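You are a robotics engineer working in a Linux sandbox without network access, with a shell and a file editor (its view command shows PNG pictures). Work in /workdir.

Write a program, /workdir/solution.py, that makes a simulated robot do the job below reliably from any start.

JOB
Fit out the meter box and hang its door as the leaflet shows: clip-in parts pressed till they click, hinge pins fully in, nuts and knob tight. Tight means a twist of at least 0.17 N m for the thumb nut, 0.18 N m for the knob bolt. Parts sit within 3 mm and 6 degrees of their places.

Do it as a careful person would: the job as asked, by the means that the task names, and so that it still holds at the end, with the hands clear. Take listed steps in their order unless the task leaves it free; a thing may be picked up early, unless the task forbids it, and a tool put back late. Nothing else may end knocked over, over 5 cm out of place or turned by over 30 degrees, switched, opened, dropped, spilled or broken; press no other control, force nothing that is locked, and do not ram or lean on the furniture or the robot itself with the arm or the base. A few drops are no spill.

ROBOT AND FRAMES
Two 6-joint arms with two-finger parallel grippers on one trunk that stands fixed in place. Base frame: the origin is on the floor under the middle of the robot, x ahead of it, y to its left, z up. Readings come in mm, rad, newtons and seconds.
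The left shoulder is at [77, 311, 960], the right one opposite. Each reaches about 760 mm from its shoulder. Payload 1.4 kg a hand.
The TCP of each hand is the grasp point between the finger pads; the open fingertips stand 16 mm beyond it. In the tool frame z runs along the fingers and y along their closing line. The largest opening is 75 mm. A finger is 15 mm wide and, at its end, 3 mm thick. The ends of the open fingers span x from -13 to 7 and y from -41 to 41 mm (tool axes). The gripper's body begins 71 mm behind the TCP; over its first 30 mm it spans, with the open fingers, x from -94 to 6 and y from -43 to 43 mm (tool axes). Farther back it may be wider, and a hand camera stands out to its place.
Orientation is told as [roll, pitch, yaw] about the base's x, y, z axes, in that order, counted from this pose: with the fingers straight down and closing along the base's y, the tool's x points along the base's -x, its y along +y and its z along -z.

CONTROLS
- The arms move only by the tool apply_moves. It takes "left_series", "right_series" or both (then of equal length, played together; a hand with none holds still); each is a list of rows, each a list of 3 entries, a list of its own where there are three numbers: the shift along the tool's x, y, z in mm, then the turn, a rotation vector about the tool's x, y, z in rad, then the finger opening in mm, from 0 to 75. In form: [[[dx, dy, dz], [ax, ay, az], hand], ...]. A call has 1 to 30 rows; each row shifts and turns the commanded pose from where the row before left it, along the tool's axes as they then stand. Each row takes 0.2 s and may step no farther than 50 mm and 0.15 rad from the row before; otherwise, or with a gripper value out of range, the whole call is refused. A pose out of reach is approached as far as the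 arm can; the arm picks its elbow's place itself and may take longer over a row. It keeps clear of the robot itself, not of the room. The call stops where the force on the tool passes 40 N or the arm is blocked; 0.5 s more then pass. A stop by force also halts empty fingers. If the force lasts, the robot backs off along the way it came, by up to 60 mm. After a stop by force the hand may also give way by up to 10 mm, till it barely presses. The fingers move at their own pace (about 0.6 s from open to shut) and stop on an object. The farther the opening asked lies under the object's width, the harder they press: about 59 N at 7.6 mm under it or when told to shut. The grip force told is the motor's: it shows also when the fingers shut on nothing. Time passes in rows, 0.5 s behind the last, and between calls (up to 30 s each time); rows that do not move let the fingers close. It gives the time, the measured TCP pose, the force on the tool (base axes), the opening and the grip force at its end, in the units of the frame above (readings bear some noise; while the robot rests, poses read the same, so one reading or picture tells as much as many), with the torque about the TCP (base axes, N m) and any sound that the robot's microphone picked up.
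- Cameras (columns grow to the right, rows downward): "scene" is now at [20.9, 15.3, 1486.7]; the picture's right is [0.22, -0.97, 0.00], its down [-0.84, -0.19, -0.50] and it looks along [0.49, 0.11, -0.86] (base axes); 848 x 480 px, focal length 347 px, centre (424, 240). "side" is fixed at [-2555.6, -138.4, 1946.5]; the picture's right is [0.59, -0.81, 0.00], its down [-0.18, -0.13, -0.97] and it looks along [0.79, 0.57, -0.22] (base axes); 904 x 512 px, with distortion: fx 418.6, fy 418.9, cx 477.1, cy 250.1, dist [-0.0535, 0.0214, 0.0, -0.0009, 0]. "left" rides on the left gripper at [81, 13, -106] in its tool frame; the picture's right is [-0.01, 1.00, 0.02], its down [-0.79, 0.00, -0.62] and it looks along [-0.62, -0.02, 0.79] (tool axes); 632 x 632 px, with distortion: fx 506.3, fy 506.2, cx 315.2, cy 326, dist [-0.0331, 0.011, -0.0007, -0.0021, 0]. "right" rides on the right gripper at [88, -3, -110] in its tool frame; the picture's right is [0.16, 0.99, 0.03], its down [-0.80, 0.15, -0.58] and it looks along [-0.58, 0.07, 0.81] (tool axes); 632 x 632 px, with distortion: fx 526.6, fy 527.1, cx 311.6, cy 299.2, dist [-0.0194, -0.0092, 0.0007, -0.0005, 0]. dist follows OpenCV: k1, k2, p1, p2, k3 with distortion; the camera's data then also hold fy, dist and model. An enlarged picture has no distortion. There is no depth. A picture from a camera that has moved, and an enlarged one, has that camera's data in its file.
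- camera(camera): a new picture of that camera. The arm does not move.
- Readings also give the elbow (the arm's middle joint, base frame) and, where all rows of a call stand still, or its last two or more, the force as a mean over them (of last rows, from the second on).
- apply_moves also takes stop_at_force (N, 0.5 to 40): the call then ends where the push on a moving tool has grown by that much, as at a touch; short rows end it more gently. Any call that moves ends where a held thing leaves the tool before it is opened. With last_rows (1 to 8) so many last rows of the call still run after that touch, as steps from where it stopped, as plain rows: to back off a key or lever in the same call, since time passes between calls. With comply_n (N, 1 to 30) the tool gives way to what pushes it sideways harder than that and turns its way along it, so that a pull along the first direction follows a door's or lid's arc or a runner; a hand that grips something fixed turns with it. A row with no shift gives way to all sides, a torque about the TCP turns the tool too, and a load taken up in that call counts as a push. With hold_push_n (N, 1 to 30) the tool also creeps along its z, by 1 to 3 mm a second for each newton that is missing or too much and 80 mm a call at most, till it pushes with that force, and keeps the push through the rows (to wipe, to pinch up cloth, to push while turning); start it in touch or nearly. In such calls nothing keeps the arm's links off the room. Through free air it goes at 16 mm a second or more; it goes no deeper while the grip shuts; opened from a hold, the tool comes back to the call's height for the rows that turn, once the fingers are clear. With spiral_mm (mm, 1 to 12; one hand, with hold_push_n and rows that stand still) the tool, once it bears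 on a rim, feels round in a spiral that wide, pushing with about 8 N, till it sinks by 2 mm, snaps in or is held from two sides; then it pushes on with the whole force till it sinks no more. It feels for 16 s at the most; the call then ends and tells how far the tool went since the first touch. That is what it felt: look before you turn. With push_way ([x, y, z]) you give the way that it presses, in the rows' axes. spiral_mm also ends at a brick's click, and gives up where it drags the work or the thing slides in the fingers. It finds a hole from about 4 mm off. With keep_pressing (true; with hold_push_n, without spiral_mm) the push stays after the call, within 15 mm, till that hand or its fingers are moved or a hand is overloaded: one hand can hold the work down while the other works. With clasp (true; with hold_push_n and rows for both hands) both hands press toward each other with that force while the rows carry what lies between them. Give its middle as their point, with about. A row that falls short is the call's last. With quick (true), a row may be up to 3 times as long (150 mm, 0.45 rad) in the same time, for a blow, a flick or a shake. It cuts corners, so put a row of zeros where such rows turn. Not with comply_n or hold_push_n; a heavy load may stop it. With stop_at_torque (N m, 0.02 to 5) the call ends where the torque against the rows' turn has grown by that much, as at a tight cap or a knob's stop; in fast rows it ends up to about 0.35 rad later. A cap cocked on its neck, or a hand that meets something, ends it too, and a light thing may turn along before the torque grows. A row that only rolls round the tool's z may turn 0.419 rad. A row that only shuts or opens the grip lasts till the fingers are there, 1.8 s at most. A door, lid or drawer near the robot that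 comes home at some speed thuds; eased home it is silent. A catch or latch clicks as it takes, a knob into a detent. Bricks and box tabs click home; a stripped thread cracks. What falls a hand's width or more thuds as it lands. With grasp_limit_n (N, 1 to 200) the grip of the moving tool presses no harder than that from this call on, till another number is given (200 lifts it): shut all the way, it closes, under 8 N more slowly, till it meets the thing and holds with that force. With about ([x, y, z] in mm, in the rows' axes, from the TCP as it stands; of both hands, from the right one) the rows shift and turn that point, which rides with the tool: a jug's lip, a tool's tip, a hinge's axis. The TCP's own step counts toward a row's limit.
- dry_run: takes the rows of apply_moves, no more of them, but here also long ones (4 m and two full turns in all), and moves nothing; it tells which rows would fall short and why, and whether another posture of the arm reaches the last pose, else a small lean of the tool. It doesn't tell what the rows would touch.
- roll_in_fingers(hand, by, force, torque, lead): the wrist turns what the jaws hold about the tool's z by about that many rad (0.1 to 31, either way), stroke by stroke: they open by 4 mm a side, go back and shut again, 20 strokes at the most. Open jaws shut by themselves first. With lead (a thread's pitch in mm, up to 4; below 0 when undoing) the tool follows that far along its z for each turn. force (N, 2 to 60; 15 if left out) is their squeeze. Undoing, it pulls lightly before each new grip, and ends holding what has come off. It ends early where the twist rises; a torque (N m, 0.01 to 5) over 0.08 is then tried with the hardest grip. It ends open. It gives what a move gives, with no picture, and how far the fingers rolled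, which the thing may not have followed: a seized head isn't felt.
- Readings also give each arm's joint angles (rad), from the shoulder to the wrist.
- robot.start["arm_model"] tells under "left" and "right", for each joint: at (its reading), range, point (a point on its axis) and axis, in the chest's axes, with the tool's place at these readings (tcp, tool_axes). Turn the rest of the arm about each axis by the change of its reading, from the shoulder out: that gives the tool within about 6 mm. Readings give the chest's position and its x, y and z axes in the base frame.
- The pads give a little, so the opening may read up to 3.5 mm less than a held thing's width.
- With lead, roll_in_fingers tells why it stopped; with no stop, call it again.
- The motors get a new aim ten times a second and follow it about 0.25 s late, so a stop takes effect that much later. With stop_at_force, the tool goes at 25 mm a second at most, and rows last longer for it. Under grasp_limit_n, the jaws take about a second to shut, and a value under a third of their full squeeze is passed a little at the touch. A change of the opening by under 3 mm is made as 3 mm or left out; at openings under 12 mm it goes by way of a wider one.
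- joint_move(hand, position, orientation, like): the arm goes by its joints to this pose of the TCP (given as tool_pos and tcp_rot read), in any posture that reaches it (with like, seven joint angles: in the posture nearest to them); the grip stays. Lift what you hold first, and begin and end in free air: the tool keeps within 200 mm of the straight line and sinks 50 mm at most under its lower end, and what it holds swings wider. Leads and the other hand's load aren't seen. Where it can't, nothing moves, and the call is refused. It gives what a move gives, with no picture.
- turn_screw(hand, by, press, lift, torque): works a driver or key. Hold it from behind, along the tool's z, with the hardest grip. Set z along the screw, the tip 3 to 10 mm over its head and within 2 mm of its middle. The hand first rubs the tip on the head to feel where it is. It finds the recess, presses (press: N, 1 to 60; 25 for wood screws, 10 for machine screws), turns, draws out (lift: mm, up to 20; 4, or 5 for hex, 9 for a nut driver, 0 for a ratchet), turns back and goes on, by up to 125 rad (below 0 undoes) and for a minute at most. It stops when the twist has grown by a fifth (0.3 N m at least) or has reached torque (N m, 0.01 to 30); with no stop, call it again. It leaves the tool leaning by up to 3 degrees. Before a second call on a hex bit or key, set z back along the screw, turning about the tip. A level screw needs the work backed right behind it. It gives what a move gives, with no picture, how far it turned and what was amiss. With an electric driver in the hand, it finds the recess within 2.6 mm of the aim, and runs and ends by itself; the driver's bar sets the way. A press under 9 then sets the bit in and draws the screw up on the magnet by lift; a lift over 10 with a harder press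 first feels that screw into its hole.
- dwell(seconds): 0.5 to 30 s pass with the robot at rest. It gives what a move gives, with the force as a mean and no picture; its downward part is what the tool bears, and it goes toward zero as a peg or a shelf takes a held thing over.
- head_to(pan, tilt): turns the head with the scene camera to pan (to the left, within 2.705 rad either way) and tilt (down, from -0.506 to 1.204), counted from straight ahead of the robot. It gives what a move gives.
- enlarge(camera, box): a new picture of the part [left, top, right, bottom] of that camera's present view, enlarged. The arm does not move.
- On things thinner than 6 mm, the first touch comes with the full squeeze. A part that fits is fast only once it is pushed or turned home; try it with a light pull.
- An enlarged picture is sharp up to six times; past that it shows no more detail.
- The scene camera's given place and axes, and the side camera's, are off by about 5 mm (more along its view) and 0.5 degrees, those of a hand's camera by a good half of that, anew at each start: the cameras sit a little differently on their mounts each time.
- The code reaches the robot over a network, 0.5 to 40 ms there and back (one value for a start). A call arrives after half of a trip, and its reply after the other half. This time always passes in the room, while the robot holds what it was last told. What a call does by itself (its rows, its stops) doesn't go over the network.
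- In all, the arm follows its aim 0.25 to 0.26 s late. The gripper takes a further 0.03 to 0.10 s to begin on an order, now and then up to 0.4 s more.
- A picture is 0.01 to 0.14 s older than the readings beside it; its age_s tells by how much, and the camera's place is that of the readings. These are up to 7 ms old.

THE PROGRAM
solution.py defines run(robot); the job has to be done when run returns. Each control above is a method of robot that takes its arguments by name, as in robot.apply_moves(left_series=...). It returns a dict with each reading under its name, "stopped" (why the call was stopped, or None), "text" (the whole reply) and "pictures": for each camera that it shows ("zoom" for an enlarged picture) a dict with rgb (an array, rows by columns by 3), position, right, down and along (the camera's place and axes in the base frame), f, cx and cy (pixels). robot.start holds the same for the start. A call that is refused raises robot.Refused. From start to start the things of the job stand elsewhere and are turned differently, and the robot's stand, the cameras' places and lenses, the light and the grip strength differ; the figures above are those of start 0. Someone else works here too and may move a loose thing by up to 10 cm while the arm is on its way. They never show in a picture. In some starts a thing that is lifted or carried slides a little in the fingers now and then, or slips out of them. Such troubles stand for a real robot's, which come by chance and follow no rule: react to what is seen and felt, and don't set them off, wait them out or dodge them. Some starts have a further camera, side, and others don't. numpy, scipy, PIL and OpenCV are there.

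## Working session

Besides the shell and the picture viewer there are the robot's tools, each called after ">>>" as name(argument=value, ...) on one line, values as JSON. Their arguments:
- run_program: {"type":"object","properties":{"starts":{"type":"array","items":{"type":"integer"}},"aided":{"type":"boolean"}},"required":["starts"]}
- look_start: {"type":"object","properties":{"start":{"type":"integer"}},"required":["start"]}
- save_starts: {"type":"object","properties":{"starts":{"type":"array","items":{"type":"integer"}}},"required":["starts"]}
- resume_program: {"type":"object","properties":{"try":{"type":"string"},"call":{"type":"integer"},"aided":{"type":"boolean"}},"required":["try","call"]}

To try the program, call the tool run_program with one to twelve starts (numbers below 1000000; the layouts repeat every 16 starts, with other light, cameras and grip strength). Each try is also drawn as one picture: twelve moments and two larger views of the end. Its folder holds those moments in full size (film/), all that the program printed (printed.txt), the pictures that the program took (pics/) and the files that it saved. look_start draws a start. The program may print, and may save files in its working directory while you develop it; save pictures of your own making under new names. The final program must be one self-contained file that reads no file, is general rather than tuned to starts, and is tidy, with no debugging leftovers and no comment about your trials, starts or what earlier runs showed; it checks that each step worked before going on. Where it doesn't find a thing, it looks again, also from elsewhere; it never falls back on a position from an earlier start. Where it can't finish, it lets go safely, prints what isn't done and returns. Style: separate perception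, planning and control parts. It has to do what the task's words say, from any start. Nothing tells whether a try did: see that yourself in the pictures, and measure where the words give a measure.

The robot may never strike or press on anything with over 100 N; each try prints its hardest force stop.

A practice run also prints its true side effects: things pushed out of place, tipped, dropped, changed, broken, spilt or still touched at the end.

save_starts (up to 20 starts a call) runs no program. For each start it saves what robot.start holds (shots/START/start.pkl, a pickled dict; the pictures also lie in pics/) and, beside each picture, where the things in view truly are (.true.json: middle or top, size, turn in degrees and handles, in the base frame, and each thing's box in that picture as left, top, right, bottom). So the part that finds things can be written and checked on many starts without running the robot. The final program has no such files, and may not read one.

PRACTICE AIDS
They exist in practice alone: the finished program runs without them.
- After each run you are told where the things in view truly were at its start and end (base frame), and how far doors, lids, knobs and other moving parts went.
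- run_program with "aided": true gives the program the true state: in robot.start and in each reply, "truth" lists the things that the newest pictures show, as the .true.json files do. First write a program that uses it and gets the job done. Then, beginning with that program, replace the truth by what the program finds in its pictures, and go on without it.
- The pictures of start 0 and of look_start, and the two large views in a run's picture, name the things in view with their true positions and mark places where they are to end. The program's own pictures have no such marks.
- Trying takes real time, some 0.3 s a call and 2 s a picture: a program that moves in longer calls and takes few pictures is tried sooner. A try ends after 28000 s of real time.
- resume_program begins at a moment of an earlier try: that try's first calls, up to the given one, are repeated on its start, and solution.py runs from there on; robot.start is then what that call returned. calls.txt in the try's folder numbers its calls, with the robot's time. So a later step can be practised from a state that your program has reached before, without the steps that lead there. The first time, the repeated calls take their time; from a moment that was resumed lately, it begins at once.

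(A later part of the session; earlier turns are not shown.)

```bash
cd /workdir && cat src/e_recognise.py
```

```text
# ======================================================================================
# Perception, part 2: finding the loose parts by colour and outline.
# ======================================================================================

SMALL = 62.0
LOOK_ALIKE = {"black": ("black", "grey", "iron", "hole", "ink"), "grey": ("black", "grey", "iron", "hole", "ink", "steel"),
              "white": ("white", "ivory", "steel"), "steel": ("white", "ivory", "steel")}


def ramp(value, none, full):
    return np.clip((value - none) / (full - none), 0, 1)


def surroundings(values):
    """The median over a wide area round each pixel, for values between -3 and 3."""
    levels = np.clip(128 + 40 * values[::4, ::4], 0, 255).astype(np.uint8)
    return (cv2.resize(cv2.medianBlur(levels, 31), values.shape[::-1]).astype(np.float32) - 128) / 40


def colour_maps(view, grey):
    """For each of the kit's colours, how well each pixel has it; `grey` is how steel looks."""
    red, green, blue = cv2.split(np.log((view.rgb + np.float32(8)) / (grey + 8).astype(np.float32)))
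    redness, yellowness, light = red - green, green - blue, green - surroundings(green)
    tint, golden = np.hypot(redness, yellowness), yellowness - np.maximum(surroundings(yellowness), 0.25)
    glint = ramp(light, 0.25, 0.5) * ramp(green, 0.5, 0.7) * ramp(yellowness, 0.1, 0.2)
    maps = {"black": ramp(light, -0.25, -0.55) * ramp(tint, 0.28, 0.14),
            "grey": ramp(tint, 0.24, 0.13) * ramp(light, 0.4, 0.1),
            "white": ramp(tint, 0.2, 0.11) * ramp(green, -0.5, 0.2),
            "steel": ramp(tint, 0.2, 0.11) * ramp(green, -1.0, -0.3),
            "green": ramp(redness, -0.15, -0.35),
            "yellow": ramp(golden, 0.25, 0.5) * ramp(green, -0.6, 0.0),
            "brass": np.maximum(ramp(golden, 0.1, 0.3) * ramp(redness, -0.15, 0.0), glint),
            "brown": ramp(redness, 0.15, 0.28) * ramp(green, -0.25, -0.5)}
    return {**maps, "ivory": maps["white"], "iron": maps["black"]}


def silhouette(view, bodies):
    mask = np.zeros(view.size[::-1], np.uint8)
    for _, corners in layers(bodies):
        paint(mask, view.project(corners), 1)
    return mask


Guess = collections.namedtuple("Guess", "score body leaning doubt")


def best_first(guesses):
    return sorted(guesses, key=lambda guess: -guess.score)


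class Finder:
    """Looks for parts in one view; `home` is where the box first stood on the bench."""

    def __init__(self, view, box, home, grey):
        self.view, self.box, self.home, self.ground = view, box, home, None
        self.coarse, self.coarser = view.reduced(2), view.reduced(6)
        self.colours = colour_maps(self.coarse, grey)

    def find(self, kind, parts, known, ground, earlier=()):
        """The best guesses, new or earlier ones, for some missing parts of a kind that lie on a relief."""
        self.ground, count = ground, len(parts)
        fallen = [self._settled(part.trace, -Z) for part in parts if part.trace]
        fallen = [body for body in fallen if self.view.shows(self.view.project(body.middle))]
        spots = [*(body.world(kind.shape.centroid) for body in fallen), *self._spots(kind, 2 * count + 7, known)]
        guesses = self._refined_guesses(kind, spots, fallen, 8 + 6 * count, known)
        if kind is PIN:
            guesses += self._by_colour(kind.colour)._refined_guesses(kind, spots, fallen, 8, known)
        found = []
        for guess in best_first(guess._replace(score=guess.score - min(part.doubt(guess.body) for part in parts))
                                for guess in [*guesses, *earlier]):
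            if len(found) < count and self._covered(guess.body, [other.body for other in found]) < 0.3:
                found.append(guess)
        return found

    def _by_colour(self, colour):
        """A finder that sees only the outlines of one colour, and so is not misled by the glints on a shiny part."""
        twin = copy.copy(self)
        twin.view = twin.coarse = self.coarse.showing(cv2.merge([100 + 150 * self.colours[colour]] * 3))
        twin.view.blockers = self.view.blockers
        return twin

    def _refined_guesses(self, kind, spots, fallen, count, known):
        guesses = best_first(guess for spot in spots for guess in self._guesses(kind, spot))[:count]
        guesses = [guess for guess in guesses if guess.score > 0.35 * guesses[0].score]
        return [self.refine(kind, guess, known) for guess in guesses + [Guess(0, body, True, 0.04) for body in fallen]]

    def refine(self, kind, guess, known):
        """Fits a guess to the sharp picture, keeping it on the ground."""
        body = guess.body
        turn = min(2.5 / body.radius, 0.14)
        lean = max(turn, 0.1 * (not kind.large)) if guess.leaning else 0.004
        near = [other for other in known if other.distance(body.middle) < body.radius + 40]
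        stages = [(self.view, share * spread([1.5, 1.5, 0.5], [lean, lean, turn]), 40) for share in (1.0, 0.3)]
        if kind.large and guess.leaning:
            shares = (self.coarser, 1.0), (self.coarser, 0.6), (self.coarse, 0.4), (self.coarse, 0.3), (self.view, 0.15)
            stages[:1] = [(view, share * spread(9, [0.12, 0.12, 0.07]), 200) for view, share in shares]
        for view, doubt, tries in stages:
            fit = align([view], [body], doubt, None, near, tries)
            body = self._settled(body.at(fit.motion @ body.pose), body.middle - self.view.eye)
        score = fit.score * self._size_credit(body) * self._colour_share(kind, body, near)
        return guess._replace(score=score - guess.doubt - 0.12 * self._topples(body), body=body)

    def recheck(self, kind, body, known):
        """The guess that a part is still where it was; this is taken as sure if it would be hidden there."""
        turn = min(1.5 / body.radius, 0.08)
        doubt = spread([2.0, 2.0, 0.5], 0) + spread(0, [turn, turn, 0.25 if kind.round else turn], body.pose)
        fit = align([self.view], [body], doubt, None, known, 60)
        score = fit.score * (0.8 + 0.3 * self._colour_share(kind, body.at(fit.motion @ body.pose)))
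        spin = pose(rotation=rot(Z * (fit.twist[3:] @ body.pose[:3, 2]) * kind.round))
        return Guess(1.0 if fit.samples < 25 else score * ramp(norm(fit.twist[:3]), 12, 4), body.at(body.pose @ spin), False, 0)

    def _bench_mask(self, beyond):
        """Which pixels of the coarse view show the board or the bench, up to some way beyond the board's back."""
        pixels = np.moveaxis(np.indices(self.coarser.size[::-1])[::-1], 0, -1)
        points = self.coarser.at_height(pixels.reshape(-1, 2), self.box.world((0, 0, BOARD_TOP))[2])
        mask = np.zeros(len(points), bool)
        for body, half, front in ((self.box, BOARD_X[1] + 15, BOARD_Y[0] - 15), (self.home, BENCH_HALF, BENCH_FRONT - 10)):
            x, y, _ = body.local(points).T
            mask |= (np.abs(x) < half) & (y > front) & (y < BOARD_Y[1] + beyond)
        for body in self.view.blockers:
            mask &= ~body.hides(points, self.view.eye)
        return cv2.resize(mask.reshape(pixels.shape[:2]).astype(np.float32), self.coarse.size.tolist())

    def _spots(self, kind, count, known):
        """Points just over the ground about which there is much of the kind's colour, and no known thing to account for it."""
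        view, free = self.coarse, self._bench_mask(60 * kind.large)
        alike = LOOK_ALIKE.get(kind.colour, (kind.colour,))
        for item, corners in layers([body for body in known if body.radius > SMALL], True):
            if item.colour != "wood":
                paint(free, view.project(corners), 0.3 * (item.colour not in alike))
        free *= 1 - cv2.dilate(silhouette(view, [body for body in known if body.radius <= SMALL]), None)
        middle = view.at_height(view.size * [0.5, 0.4], self.box.pose[2, 3])
        size = max(np.sort(kind.shape.high - kind.shape.low)[1] * self.box.scale * view.pixels_per_mm(middle), 10)
        amount = self.colours[kind.colour] * free
        around = cv2.blur(amount, (int(3 * size),) * 2) * (1.5 if kind is PIN else 0.6)
        amount = cv2.blur(cv2.blur(amount, (int(size),) * 2), (7, 7)) - around
        enough = max(0.04, 0.2 * amount.max())
        for _ in range(count):
            _, most, _, site = cv2.minMaxLoc(amount)
            if most > enough:
                ray = view.at_height(np.array(site, float), self.ground.bench + np.arange(110, 5, -2.0)[:, None])
                yield ray[np.argmax(ray[:, 2] < np.maximum(self.ground.height(ray, -6), self.ground.bench) + 9)]
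                cv2.circle(amount, site, int(0.7 * size), 0.0, -1)

    def _guesses(self, kind, spot):
        """The likeliest few ways in which a part might lie at a spot."""
        view, radius = self.coarser if kind.large else self.coarse, kind.shape.radius * self.box.scale

        def attempt(middle, rotation, reach, leaning, doubt):
            body = Body(kind.shape, pose(middle - rotation @ kind.shape.centroid * self.box.scale, rotation), self.box.scale)
            score, body = slide(view, body, math.ceil(reach * view.pixels_per_mm(spot)))
            return Guess(score * self._size_credit(body) - doubt / 2, body, leaning, doubt)

        guesses = best_first(attempt(spot, rotation, 5 + 0.3 * radius, leaning, doubt)
                             for rotation, leaning, doubt in self._attitudes(kind, spot, radius))
        best = [guess for guess in guesses if not guess.leaning][:5]
        for guess in [guess for guess in guesses if guess.leaning][:3]:
            for turn in itertools.product((0.25, 0.25, 0.12), (X, -X, Y, -Y, Z, -Z)):
                rotation = rot(turn[0] * turn[1] * (0.2 if kind.large else 1)) @ guess.body.pose[:3, :3]
                guess = best_first([guess, attempt(guess.body.world(kind.shape.centroid), rotation, 3, True, guess.doubt)])[0]
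            best.append(guess)
        return [guess._replace(score=guess.score * self._colour_share(kind, guess.body)) for guess in best]

    def _attitudes(self, kind, spot, radius):
        """Each way of lying flat, and of leaning where the ground has a step, with how unlikely it is."""
        ring = circle(1.0, 0.0, sides=48)
        heights = self.ground.height(spot + (radius + 12) * ring)
        axis = cross(unit((heights - heights.mean()) @ ring), Z)
        leans = (0.0, *kind.leans) if np.ptp(heights) > 5 else (0.0,)
        steps = 2 * round(min(max(0.9 * radius, 18), 72) / 2)
        for lean, (rank, rest) in itertools.product(leans, enumerate(kind.rests)):
            folds = len(kind.alike) if abs(rest[2, 2]) > 0.9 else 1
            doubt = 0.04 * (lean != 0) + 0.06 * (rank > 1 and not kind.round)
            count = 1 if folds >= 12 else max(math.ceil(steps / folds), 5)
            for turn in np.linspace(0, 2 * math.pi / folds, count, endpoint=False):
                yield rot(lean * axis) @ rot(turn * Z) @ rest, lean != 0, doubt

    def _settled(self, body, ray):
        """The body moved along a ray to the lowest place where it is not sunk in the ground."""
        points = body.world(body.shape.points[thin_out(len(body.shape.points), 300)])
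        shifts = np.arange(body.corners[:, 2].min() - self.ground.bench, -110, -0.5)[:, None] * ray / -ray[2]
        moved = points + shifts[:, None]
        sunk = (self.ground.height(moved, -2) - moved[..., 2]).max(1)
        first = np.argmax(sunk < 0.5)
        return body.at(shifted(body.pose, shifts[first] + np.clip(sunk[first], 0, 0.5) * ray / ray[2]))

    def _topples(self, body):
        """From 0, where the body's middle lies over what bears it, to 1, where it lies well outside."""
        points = body.world(body.shape.points)
        gaps = points[:, 2] - self.ground.height(points, 2)
        feet = cv2.convexHull(points[gaps < max(gaps.min(), 0) + 2, :2].astype(np.float32))
        return float(ramp(-cv2.pointPolygonTest(feet, body.world(body.shape.centroid)[:2].tolist(), True), 1, 3))

    def _size_credit(self, body):
        """Favours a guess that accounts for more of the picture."""
        _, width, length = np.sort(body.shape.high - body.shape.low) * body.scale * self.view.pixels_per_mm(body.middle)
        return min(self.view.area(body) / (width * length), 1.0) ** 0.3

    def _patch(self, body):
        """The window of the coarse view round a body, and its corner."""
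        pixels = self.coarse.project(body.corners)
        low = np.clip(pixels.min(0) - 6, 0, self.coarse.size - 2).astype(int)
        high = np.clip(pixels.max(0) + 7, low + 1, self.coarse.size).astype(int)
        return (slice(low[1], high[1]), slice(low[0], high[0])), low

    def _colour_share(self, kind, body, others=()):
        """How well the colours bear a guess out: right ones inside, others round it, shade in holes, no second part."""
        window, corner = self._patch(body)
        names, light = ["outside", "any", "hole", *self.colours], self.coarse.rgb[window][..., 1] + 8.0
        labels = np.zeros(light.shape, np.uint8)
        for item, corners in layers([body], True):
            if isinstance(item, Piece) or body.pose[:3, :3] @ item.normal @ (self.view.eye - corners[0]) > 0:
                paint(labels, self.coarse.project(corners) - corner, names.index(item.colour) if item.colour in names else 1)
        right = sum(self.colours[names[k]][window][labels == k].sum() for k in np.unique(labels) if k > 2)
        ring = (cv2.dilate(labels, None, iterations=4) > 0) & (cv2.dilate(labels, None) == 0)
        spill = self.colours[kind.colour][window][ring].sum() / max(ring.sum(), 1)
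        glare = light[labels == 2].mean() / light[labels > 0].mean() if kind.round and (labels == 2).any() else 0
        taken = self._covered(body, [other for other in others if other.radius <= SMALL])
        return float(ramp(right / max((labels > 2).sum(), 1), 0, 0.65) * (1 - 0.7 * spill) * ramp(taken, 0.7, 0.25)
                     * (1 - 0.4 * ramp(glare, 0.98, 1.12)))

    def _covered(self, body, others):
        if not others:
            return 0.0
        own = silhouette(self.coarse, [body])
        return np.count_nonzero(own & silhouette(self.coarse, others)) / max(np.count_nonzero(own), 1)
```

```bash
cd /workdir && cat src/g_planning.py
```

```text
# ======================================================================================
# Planning: grasps, places to set a part down between grasps, and ways through the air.
# ======================================================================================

HOVER, STROKE_STEP, STROKE_PLAY = 28.0, 7.5 * DEG, 12.0
PARKED = {hand: AS_READ[hand].forward((pan, -0.55, 1.85, 1.4, 0, 0)) for hand, pan in zip(HANDS, (0.6, -0.15))}
WORKING_DISTANCE, LONGEST_PULL = 470.0, 150.0
WALL_GRIPS, WALL_CONTACT = (-98, 98), {True: (FINGER_FRONT, 0, -18), False: (-6, 0, FINGERTIP)}
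HIDING_PLACES = (-300, -70, 0), (-70, -70, 0), (-80, 125, 0), (80, 125, 0), (70, -70, 0), (300, -70, 0)
Grasp = collections.namedtuple("Grasp", "hand tool width")
Transfer = collections.namedtuple("Transfer", "grasp place final")


def touches(body, tool, balls, shifts):
    """For each shift of the tool, whether the balls that ride on it touch a body."""
    return (body.distance(apply(tool, balls[:, :3]) + np.asarray(shifts)[:, None]) <= balls[:, 3]).any(1)


@functools.lru_cache(maxsize=None)
def grasp_table(kind, scale):
    """All sound grasps on a kind: the tool's poses in the part's frame, the widths and how poorly each holds.

    The same list is repeated for each turn that leaves the part alike.
    """
    body, rows, folds = Body(kind.shape, np.eye(4), scale), [], len(kind.alike)
    grid = np.array(list(itertools.product(np.linspace(-0.45, 0.45, 10), repeat=2)))
    for hold in kind.holds:
        along, height, width, middle = cross(hold.across, hold.up), hold.height, hold.width * scale, hold.middle * scale
        face = middle + grid @ np.array([along * min(hold.length, 30), hold.up * height]) * scale
        balls, angles = gripper_balls(round(width + 2)), np.arange(0, 360 / (folds if hold.across is Z else 1), 7.5) * DEG
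        ways_round = (1,) if folds > 1 and hold.up is Z else (1, -1)
        for angle, way, depth in itertools.product(angles, ways_round, (0, 2, 4, 6.5, 10)):
            rotation = frame(way * hold.across, math.sin(angle) * along - math.cos(angle) * hold.up)
            tool = pose(middle - rotation @ (0, 0, FINGERTIP - depth), rotation)
            x, _, z = apply(inverse(tool), face).T
            on_pad = (z < FINGERTIP) & (z > -5) & (x < FINGER_FRONT) & (x > -6 - 0.5 * (FINGERTIP - z))
            area = on_pad.mean() * min(hold.length, 30) * height
            if area > 25 and not touches(body, tool, balls, [0 * Z])[0]:
                cramped = sum(touches(body, tool, balls, miss * np.array([X, -X, Z]) @ rotation.T).any() for miss in (1.5, 3))
                scant = ramp(area, min(0.95 * hold.length * height, 150), 25)
                rows.append((tool, width, 2.5 * (cramped + scant) + 2 * (hold.across is Z)))
    tools, widths, flaws = map(np.array, zip(*rows))
    return (kind.alike[:, None] @ tools).reshape(-1, 4, 4), *np.tile([widths, flaws], len(kind.alike))


def lifted(tools, height, axis=Z):
    tools = np.array(tools)
    tools[..., :3, 3] += height * axis
    return tools


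def way_out(tool):
    """The steepest way up that runs along the fingers' pads."""
    return unit(Z - tool[2, 1] * tool[:3, 1])


def pressing_pose(body, tool, opening):
    """From a grasp on a body, the pose in which the fingertips stand on its top, and the point where they do."""
    axis = body.pose[:3, 2]
    edge = np.clip(-60 * axis @ tool[:3, 0], -FINGER_FRONT, FINGER_FRONT), 0, FINGERTIP
    along = unit(cross(tool[:3, 1], axis))
    tool = shifted(tool, along * ((body.pose[:3, 3] - apply(tool, edge)) @ along))
    shifts = np.arange(45, -1, -0.25)[:, None] * axis
    tool = shifted(tool, shifts[touches(body, tool, gripper_balls(round(opening)), shifts).argmax()])
    return tool, apply(tool, edge)


def room_within(home, points):
    """How far points keep from the leaflet behind the box, the wall at the bench's end, the robot's deck and its trunk."""
    x, y, z = np.moveaxis(home.local(points), -1, 0)
    room = np.minimum(np.maximum(BOARD_Y[1] + 12 + 0.2 * z - y, np.abs(x) - 300), 610 - x)
    x, y, z = np.moveaxis(points, -1, 0)
    return np.minimum.reduce([room, np.maximum(x - 175, z - 860), np.hypot(x - 60, np.maximum(np.abs(y) - 300, 0)) - 60])


class Space:
    """The room that the hands have: over the relief and within the bounds."""

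    MARGINS = (0, 1, 2, 3, 4, 6, 8, 11, 15, 19, 24, 30, 38, 48)

    def __init__(self, relief, home, chains):
        self.relief, self.home, self.chains = relief, home, chains

    def balls(self, hand, opening, load=None):
        balls = gripper_balls(round(opening), self.chains[hand].camera).copy()
        balls[:, 3] += 0.015 * np.linalg.norm(balls[:, ::2] - (0, FINGERTIP), axis=1)
        if load is None:
            return balls
        points = load.world(load.shape.points[thin_out(len(load.shape.points), 200)])
        return np.vstack([balls, np.column_stack([points, np.zeros(len(points))])])

    def clearance(self, tools, balls, steps=(-2, 0, 1, 2, 3, 5)):
        """For each tool pose, how far the balls keep from the relief (up to the last step), and from the bounds."""
        points = (balls[:, :3] @ np.swapaxes(tools[:, :3, :3], 1, 2) + tools[:, None, :3, 3]).astype(np.float32)
        cells, free = self.relief.cells(points), np.full(points.shape[:2], -999.0, np.float32)
        over = points[..., 2] - balls[:, 3].astype(np.float32) - np.float32(self.relief.bench)
        for step in steps:
            margins = np.abs(np.subtract.outer(balls[:, 3] + step, self.MARGINS)).argmin(1)
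            for number in np.unique(margins):
                some = np.flatnonzero(margins == number)
                heights = self.relief.grown(self.MARGINS[number]).ravel()[cells[:, some]]
                free[:, some] = np.maximum(free[:, some], np.minimum(over[:, some] - heights / np.float32(10), step))
        return np.column_stack([free.min(1), (room_within(self.home, points) - balls[:, 3]).min(1)])

    def blindness(self, hand, tools, target, rod=0 * Z):
        """For each tool pose, from 0 to 1, how badly the hand's camera sees a point, or a rod's length there."""
        to_eyes = tools[:, :3, :3] @ self.chains[hand].camera + tools[:, :3, 3] - target
        rays = target + np.linspace(0.08, 0.9, 50)[:, None, None] * to_eyes
        hidden = ramp((self.relief.height(rays, 1) - rays[..., 2]).max(0), -2, 4)
        grazing, end_on = ramp(unit(to_eyes)[:, 2], 0.45, 0.1), ramp(np.abs(unit(to_eyes) @ rod), 0.7, 1.0)
        return np.maximum.reduce([hidden, grazing, end_on])

    def route(self, hand, start, goal, opening, load=None):
        """Joint waypoints from one posture to another, by the lowest way that keeps clear."""
        chain, balls, steps = self.chains[hand], self.balls(hand, opening, load), (0, 3, 6, 12)
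        ends = np.array([chain.forward(start), chain.forward(goal)])
        at_ends = self.clearance(ends, balls, steps)
        best, least = None, math.inf
        for between in detours(chain, ends):
            corners = [start, *between, goal]
            path = np.vstack([np.linspace(a, b, 2 + int(sweep(b - a) / 14)) for a, b in zip(corners, corners[1:])])
            tools, deck_room = chain.forward(path), chain.deck_room(path)
            away = np.linalg.norm(tools[:, None, :3, 3] - ends[:, :3, 3], axis=2)
            needed = np.minimum((at_ends - 2.5 + 0.15 * np.maximum(away - 60, 0)[..., None]).min(1), 11)
            lack = max((needed - self.clearance(tools, balls, steps)).max(), min(*deck_room[[0, -1]], 16) - 2 - deck_room.min())
            if lack < least:
                best, least = corners, lack
            if lack <= 0:
                break
        return best if least < 8 else None

    def pose_costs(self, hand, joints, tools, opening):
        """For each tool pose, a cost: the way from a posture, and more if it is hard to reach, leans or is cramped."""
        postures, margins = self.chains[hand].solve(tools)
        costs = np.array([sweep(posture - joints) for posture in postures]) + 2e4 * np.maximum(0.16 - margins, 0)
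        costs += 1e3 * ramp(tools[:, 2, 2], -0.5, 0)
        free, some = np.full(len(tools), -np.inf), np.argsort(costs)[:200]
        free[some] = self.clearance(tools[some], self.balls(hand, opening)).min(1)
        return costs + 400 * np.maximum(2 - free, 0)

    def roomy_opening(self, hand, tool, width):
        """A wide opening for a grasp that still leaves the fingers room, and that room."""
        openings = [min(width + spare, 75) for spare in (5, 7, 9, 12, 16)]
        rooms = [self.clearance(tool[None], self.balls(hand, opening)).min() for opening in openings]
        return max(zip(openings, rooms), key=lambda pair: 0.3 * pair[0] + min(3 * pair[1], pair[1], 4.0))


def detours(chain, ends):
    """Postures to pass through between two tool poses: none, then ever higher ones, and nearer to the robot."""
    yield []
    for rise, back in sorted(itertools.product((0, 20, 45, 75, 110, 150), (0, 50, 110)), key=sum):
        height = ends[:, 2, 3].max() + rise
        ups = [chain.reach_for(lifted(end, (height - end[2, 3]) * share)) for end in ends for share in (0.5, 1)]
        backs = [chain.reach_for(shifted(chain.forward(up), -back * X)) for up in ups[1::2] if back]
        yield [ups[0], ups[1], *backs, ups[3], ups[2]]


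class Planner:
    """Finds the cheapest chain of picks and puts that takes a part from where it lies to one of some places."""

    PICK_COST = 4.0

    def __init__(self, kind, scale, space, failed=()):
        self.tools, self.widths, flaws = grasp_table(kind, scale)
        self.space, self.middle, self.folds = space, kind.shape.middle * scale, len(kind.alike)
        self.slender = kind is PIN
        self.flaws = flaws + np.random.default_rng(len(failed)).uniform(0, len(failed), (2, len(flaws)))
        for grasp in failed:
            unlike = (((self.tools[:, 2] - grasp.tool[2]) / [0.3, 0.3, 0.3, 4]) ** 2).sum(1)
            self.flaws[HANDS.index(grasp.hand)] += 2 * np.exp(-unlike) * (self.widths == grasp.width)

    def _reach_costs(self, place, approach):
        """For each hand and grasp, the cost of the postures at a place and at the start of the approach to it."""
        tools = place @ self.tools
        costs = np.full((2, len(tools)), np.inf)
        some = np.flatnonzero(tools[:, 2, 2] < -0.1)
        lean = np.arccos(-tools[some, 2, 2].clip(-1, 1))
        lean = lean ** 2 + 3 * ramp(lean, 0.95, 1.45)
        for number, hand in enumerate(HANDS):
            if norm(place[:2, 3] - ARM_BASE[hand][:2]) < 820:
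                there, before = self.space.chains[hand].solve([tools[some], lifted(tools[some], 1, approach)])[1]
                margin = np.minimum(there, before + 0.02)
                costs[number, some] = np.where(margin > 0.09, 2 * ramp(margin, 0.25, 0.09) + lean, np.inf)
        return costs

    def _crowding_costs(self, place, costs, spare):
        """Adds the costs of coming close to things, with the fingers opened by `spare`, and of a poor view."""
        for (number, hand), width in itertools.product(enumerate(HANDS), np.unique(self.widths)):
            some = np.flatnonzero(np.isfinite(costs[number]) & (self.widths == width))
            balls = self.space.balls(hand, min(width + spare, 75))
            if len(some):
                costs[number, some], before = np.inf, costs[number].copy()
                some = some[self.space.clearance(place @ self.tools[some], balls[::-5], (0,)).min(1) >= 0]
                free = self.space.clearance(place @ self.tools[some], balls).min(1)
                blind = self.space.blindness(hand, lifted(place @ self.tools[some], 15), apply(place, self.middle) + 5 * Z,
                                             self.slender * place[:3, 2])
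                costs[number, some] = before[some] + np.where(free > 0, 4 * ramp(free, 4.5, 0) ** 2, np.inf) + 6 * blind
        return costs

    def first_transfer(self, start, goals, stops, approach):
        """The first pick and put of the best chain, or None.

        `stops` are places where the part may be set down; the goals are come at from a shift of `approach`.
        """
        places, approaches = [start, *goals, *stops], [HOVER * Z] + [approach] * len(goals) + [HOVER * Z] * len(stops)
        costs = np.array([self._reach_costs(*pair) for pair in zip(places, approaches)]) + self.flaws / 2
        tilts = np.abs((np.array(places)[:, None, 2, :3] * self.tools[:, :3, 1]).sum(-1))
        costs[0] += np.where(tilts[0] < 0.65, 6 * tilts[0] ** 2, np.inf)
        costs[1 + len(goals):] += np.where(tilts[1 + len(goals):, None] < 0.1, 0, np.inf)
        by_turn, checked = costs.reshape(len(places), 2, self.folds, -1), set()
        while True:
            chain = self._cheapest_chain(by_turn.min(2).reshape(len(places), -1), len(goals))
            if not chain:
                return None
            fresh = {0, *(place for _, place in chain)} - checked
            if not fresh:
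                number, index = divmod(chain[0][0], by_turn.shape[3])
                pick, put = self.tools[index::by_turn.shape[3]][by_turn[[0, chain[0][1]], number, :, index].argmin(1)]
                grasp = Grasp(HANDS[number], pick, self.widths[index])
                return Transfer(grasp, places[chain[0][1]] @ put @ inverse(pick), len(chain) == 1)
            for place in fresh:
                self._crowding_costs(places[place], costs[place], 5 if 0 < place <= len(goals) else 7)
            checked |= fresh

    def _cheapest_chain(self, costs, goal_count):
        """Pairs of grasp and place that lead from place 0 to a goal."""
        to_go = np.full(len(costs), np.inf)
        to_go[1:1 + goal_count] = 0
        stages = []
        for _ in range(4):
            onward = costs + to_go[:, None]
            totals = costs + onward.min(0) + self.PICK_COST
            to_go = totals.min(1)
            stages.append((to_go[0], totals.argmin(1), onward))
            to_go[0] = np.inf
            if min(stage[0] for stage in stages) < to_go.min() + self.PICK_COST:
                break
        length = int(np.argmin([stage[0] for stage in stages]))
        chain, place = [], 0
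        for _, grasps, onward in stages[length::-1] if np.isfinite(stages[length][0]) else []:
            chain.append((grasps[place], int(onward[:, grasps[place]].argmin())))
            place = chain[-1][1]
        return chain


def turning_stroke(kind, scale, place, space):
    """The best hand, and its tool's poses through one clockwise stroke, to turn a part about its upright axis."""
    tools, widths, flaws = grasp_table(kind, scale)
    some = (tools[:, 0, 1] > 0.999) & (tools[:, 2, 2] < -0.6) & (flaws < flaws.min() + 1.2)
    count = round(2 * math.pi / STROKE_STEP)
    turns = place @ np.array([pose(rotation=rot(-Z * k * STROKE_STEP)) for k in range(count)])
    best, most = None, -math.inf
    for hand, (tool, flaw) in itertools.product(HANDS, zip(tools[some], flaws[some])):
        poses = turns @ tool
        good = space.chains[hand].solve([poses, lifted(poses, 15)])[1].min(0) > 0.13
        if good.sum() > 4:
            good[good] = space.clearance(poses[good], space.balls(hand, widths[0] + STROKE_PLAY)).min(1) > 0.9
            lengths = [min(np.argmin(np.append(np.roll(good, -first), False)), 25) for first in range(count)]
            first = int(np.argmax(lengths))
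            merit = math.log(lengths[first] + 1) - 0.7 * flaw - 2.0 * math.acos(max(-tool[2, 2], 0) - 1e-9)
            if lengths[first] > 4 and merit > most:
                best, most = (hand, np.roll(poses, -first, 0)[:lengths[first]], widths[0]), merit
    return best


def next_aim(tries, blur, capture):
    """Where to aim across a seat, given pairs of an earlier aim and the spot where the part then came to a stop.

    The seat is sought near its middle, farther along the `blur` of the line of sight, and more than `capture` away
    from the spots tried in vain.
    """
    if not tries:
        return np.zeros(3)
    aims, stops = np.swapaxes(tries, 0, 1)
    spots = np.array(list(itertools.product(*[np.linspace(-5, 5, 41)] * 2, [0])))
    spread_out = np.sum(spots @ np.linalg.inv(np.eye(3) + np.outer(blur, blur)) * spots, 1)
    untried = np.prod(1 - 0.75 * np.exp(-np.sum((spots[:, None] - stops) ** 2, 2) / capture ** 2), 1)
    return spots[np.argmax(np.exp(-spread_out / 2) * untried)] - (stops - aims).clip(-3, 3).sum(0) / (len(aims) + 2)


def resting_places(kind, box, relief, near, stands=None):
    """Ways to set a part down on free spots of the board: before each arm, between them and near a point."""
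    top = box.world((0, 0, BOARD_TOP))[2]
    flat = np.abs(relief.bench + relief.grown(0) / 10 - top) < 1
    room = cv2.distanceTransform(flat.astype(np.uint8), cv2.DIST_L2, 3)[::4, ::4]
    spots = np.moveaxis(np.indices(room.shape), 0, -1) * 4 + relief.CORNER
    radius = kind.shape.radius * box.scale
    places = []
    for wish in ((450, 250), (400, 110), (340, 0), (400, -110), (450, -250), near[:2]):
        cost = np.linalg.norm(spots - wish, axis=2) - 6 * np.minimum(room, radius + 30) + 1e4 * (room < radius + 4)
        best = np.unravel_index(cost.argmin(), cost.shape)
        if cost[best] > 5e3 or any(norm(place[:2, 3] - spots[best]) < 40 for place in places):
            continue
        for rest, yaw in itertools.product(stands or kind.stands, np.arange(0, 360, 30)):
            if abs(rest[2, 2]) > 0.9 and yaw * len(kind.alike) >= 360:
                continue
            body = Body(kind.shape, pose(rotation=rot(Z * yaw * DEG) @ rest), box.scale)
            places.append(shifted(body.pose, np.append(spots[best] - body.middle[:2], top - body.corners[:, 2].min())))
    return places


def wide_resting_places(kind, box, home, relief):
    """Ways to lay the fuse board or the door down so that it lies firm: on the board, or across the box's rim."""
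    corners = kind.shape.pieces[0].corners[:4] * box.scale
    outline = np.vstack([np.linspace(a, b, int(norm(b - a) / 3)) for a, b in zip(corners, np.roll(corners, -1, 0))])
    inside = np.vstack([outline[::4] * share for share in np.linspace(0.1, 1, 10)])
    sole = outline.clip(corners[0] + (9, 9, 0), corners[2] - (9, 9, 0))
    spots = np.array(list(itertools.product(range(350, 651, 30), range(-450, 541, 30), [0])))
    places = []
    for yaw, level in itertools.product(np.arange(0, 180, 15) * DEG + yaw_of(box.pose), (BOARD_TOP, RIM)):
        turn, height = rot(Z * yaw), box.world((0, 0, level))[2]
        tops = relief.height(spots[:, None] + inside @ turn.T, 8).max(1)
        for spot in spots[np.abs(tops - height) < 1]:
            feet = spot + sole @ turn.T
            feet = feet[relief.height(feet, 1) > height - 1, :2].astype(np.float32)
            if len(feet) > 2 and cv2.pointPolygonTest(cv2.convexHull(feet), spot[:2].tolist(), True) > 22:
                if room_within(home, spot + outline @ turn.T + height * Z).min() > 5:
                    places += [pose(spot + height * Z, turn @ rot(Z * half)) for half in (0, math.pi)]
    return places


def wall_pose(chain, box, x, pulling):
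    """A pose in which the shut fingers hook behind the box's front wall, or else point at its face."""
    spot = box.world((x, -100.4, RIM) if pulling else (x, -102, 30))
    outward = unit(chain.outward(spot) + (0 if pulling else 2) * box.pose[:3, 1])
    angles = np.array(list(itertools.product(np.arange(0.1, 0.9, 0.03), [0]) if pulling
                           else itertools.product(np.arange(0.66, 1.1, 0.03), np.arange(0, 0.9, 0.1))))
    turns = [rot(math.copysign(slant, x) * Z) @ frame(-box.pose[:3, 0], math.sin(lean) * outward - math.cos(lean) * Z)
             for lean, slant in angles]
    tools = [pose(spot - turn @ WALL_CONTACT[pulling], turn) for turn in turns]
    margins = chain.solve([tools, lifted(tools, 20)])[1].min(0)
    return tools[np.argmax(np.minimum(margins, 0.14) - 0.01 * np.abs(angles - (0 if pulling else 0.9, 0)).sum(1))]


def viewing_poses(mount, box, spot, distance):
    """Many tool poses from which a hand's camera looks at a spot from about a distance, and from a safe height."""
    random, tools = np.random.default_rng(0), []
    for _ in range(2500):
        rotation = rot(Z * random.uniform(-1.9, 1.9)) @ rot(np.append(random.uniform(-0.6, 0.6, 2), 0)) @ TOOL_DOWN
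        sight = apply(mount, distance * random.uniform((-0.1, -0.1, 0.8), (0.1, 0.1, 1.2)) - 35 * Y)
        tools.append(pose(spot - rotation @ sight, rotation))
    return np.array([tool for tool in tools if tool[2, 3] > box.world((0, 0, RIM))[2] + 0.5 * distance - 85])


def unlike_postures(chain, tools, count):
    """Of the tool poses that are well within reach, up to so many postures that are as unlike as can be."""
    joints, margins = chain.solve(tools.reshape(-1, 4, 4))
    joints, chosen = joints[margins > 0.22], []
    for _ in range(min(count, len(joints))):
        distances = np.linalg.norm((joints[:, None] - (chosen or [np.median(joints, 0)])) * [2, 2, 1, 1, 1, 0.5], axis=2)
        chosen.append(joints[distances.min(1).argmax() if chosen else distances.argmin()])
    return chosen
```

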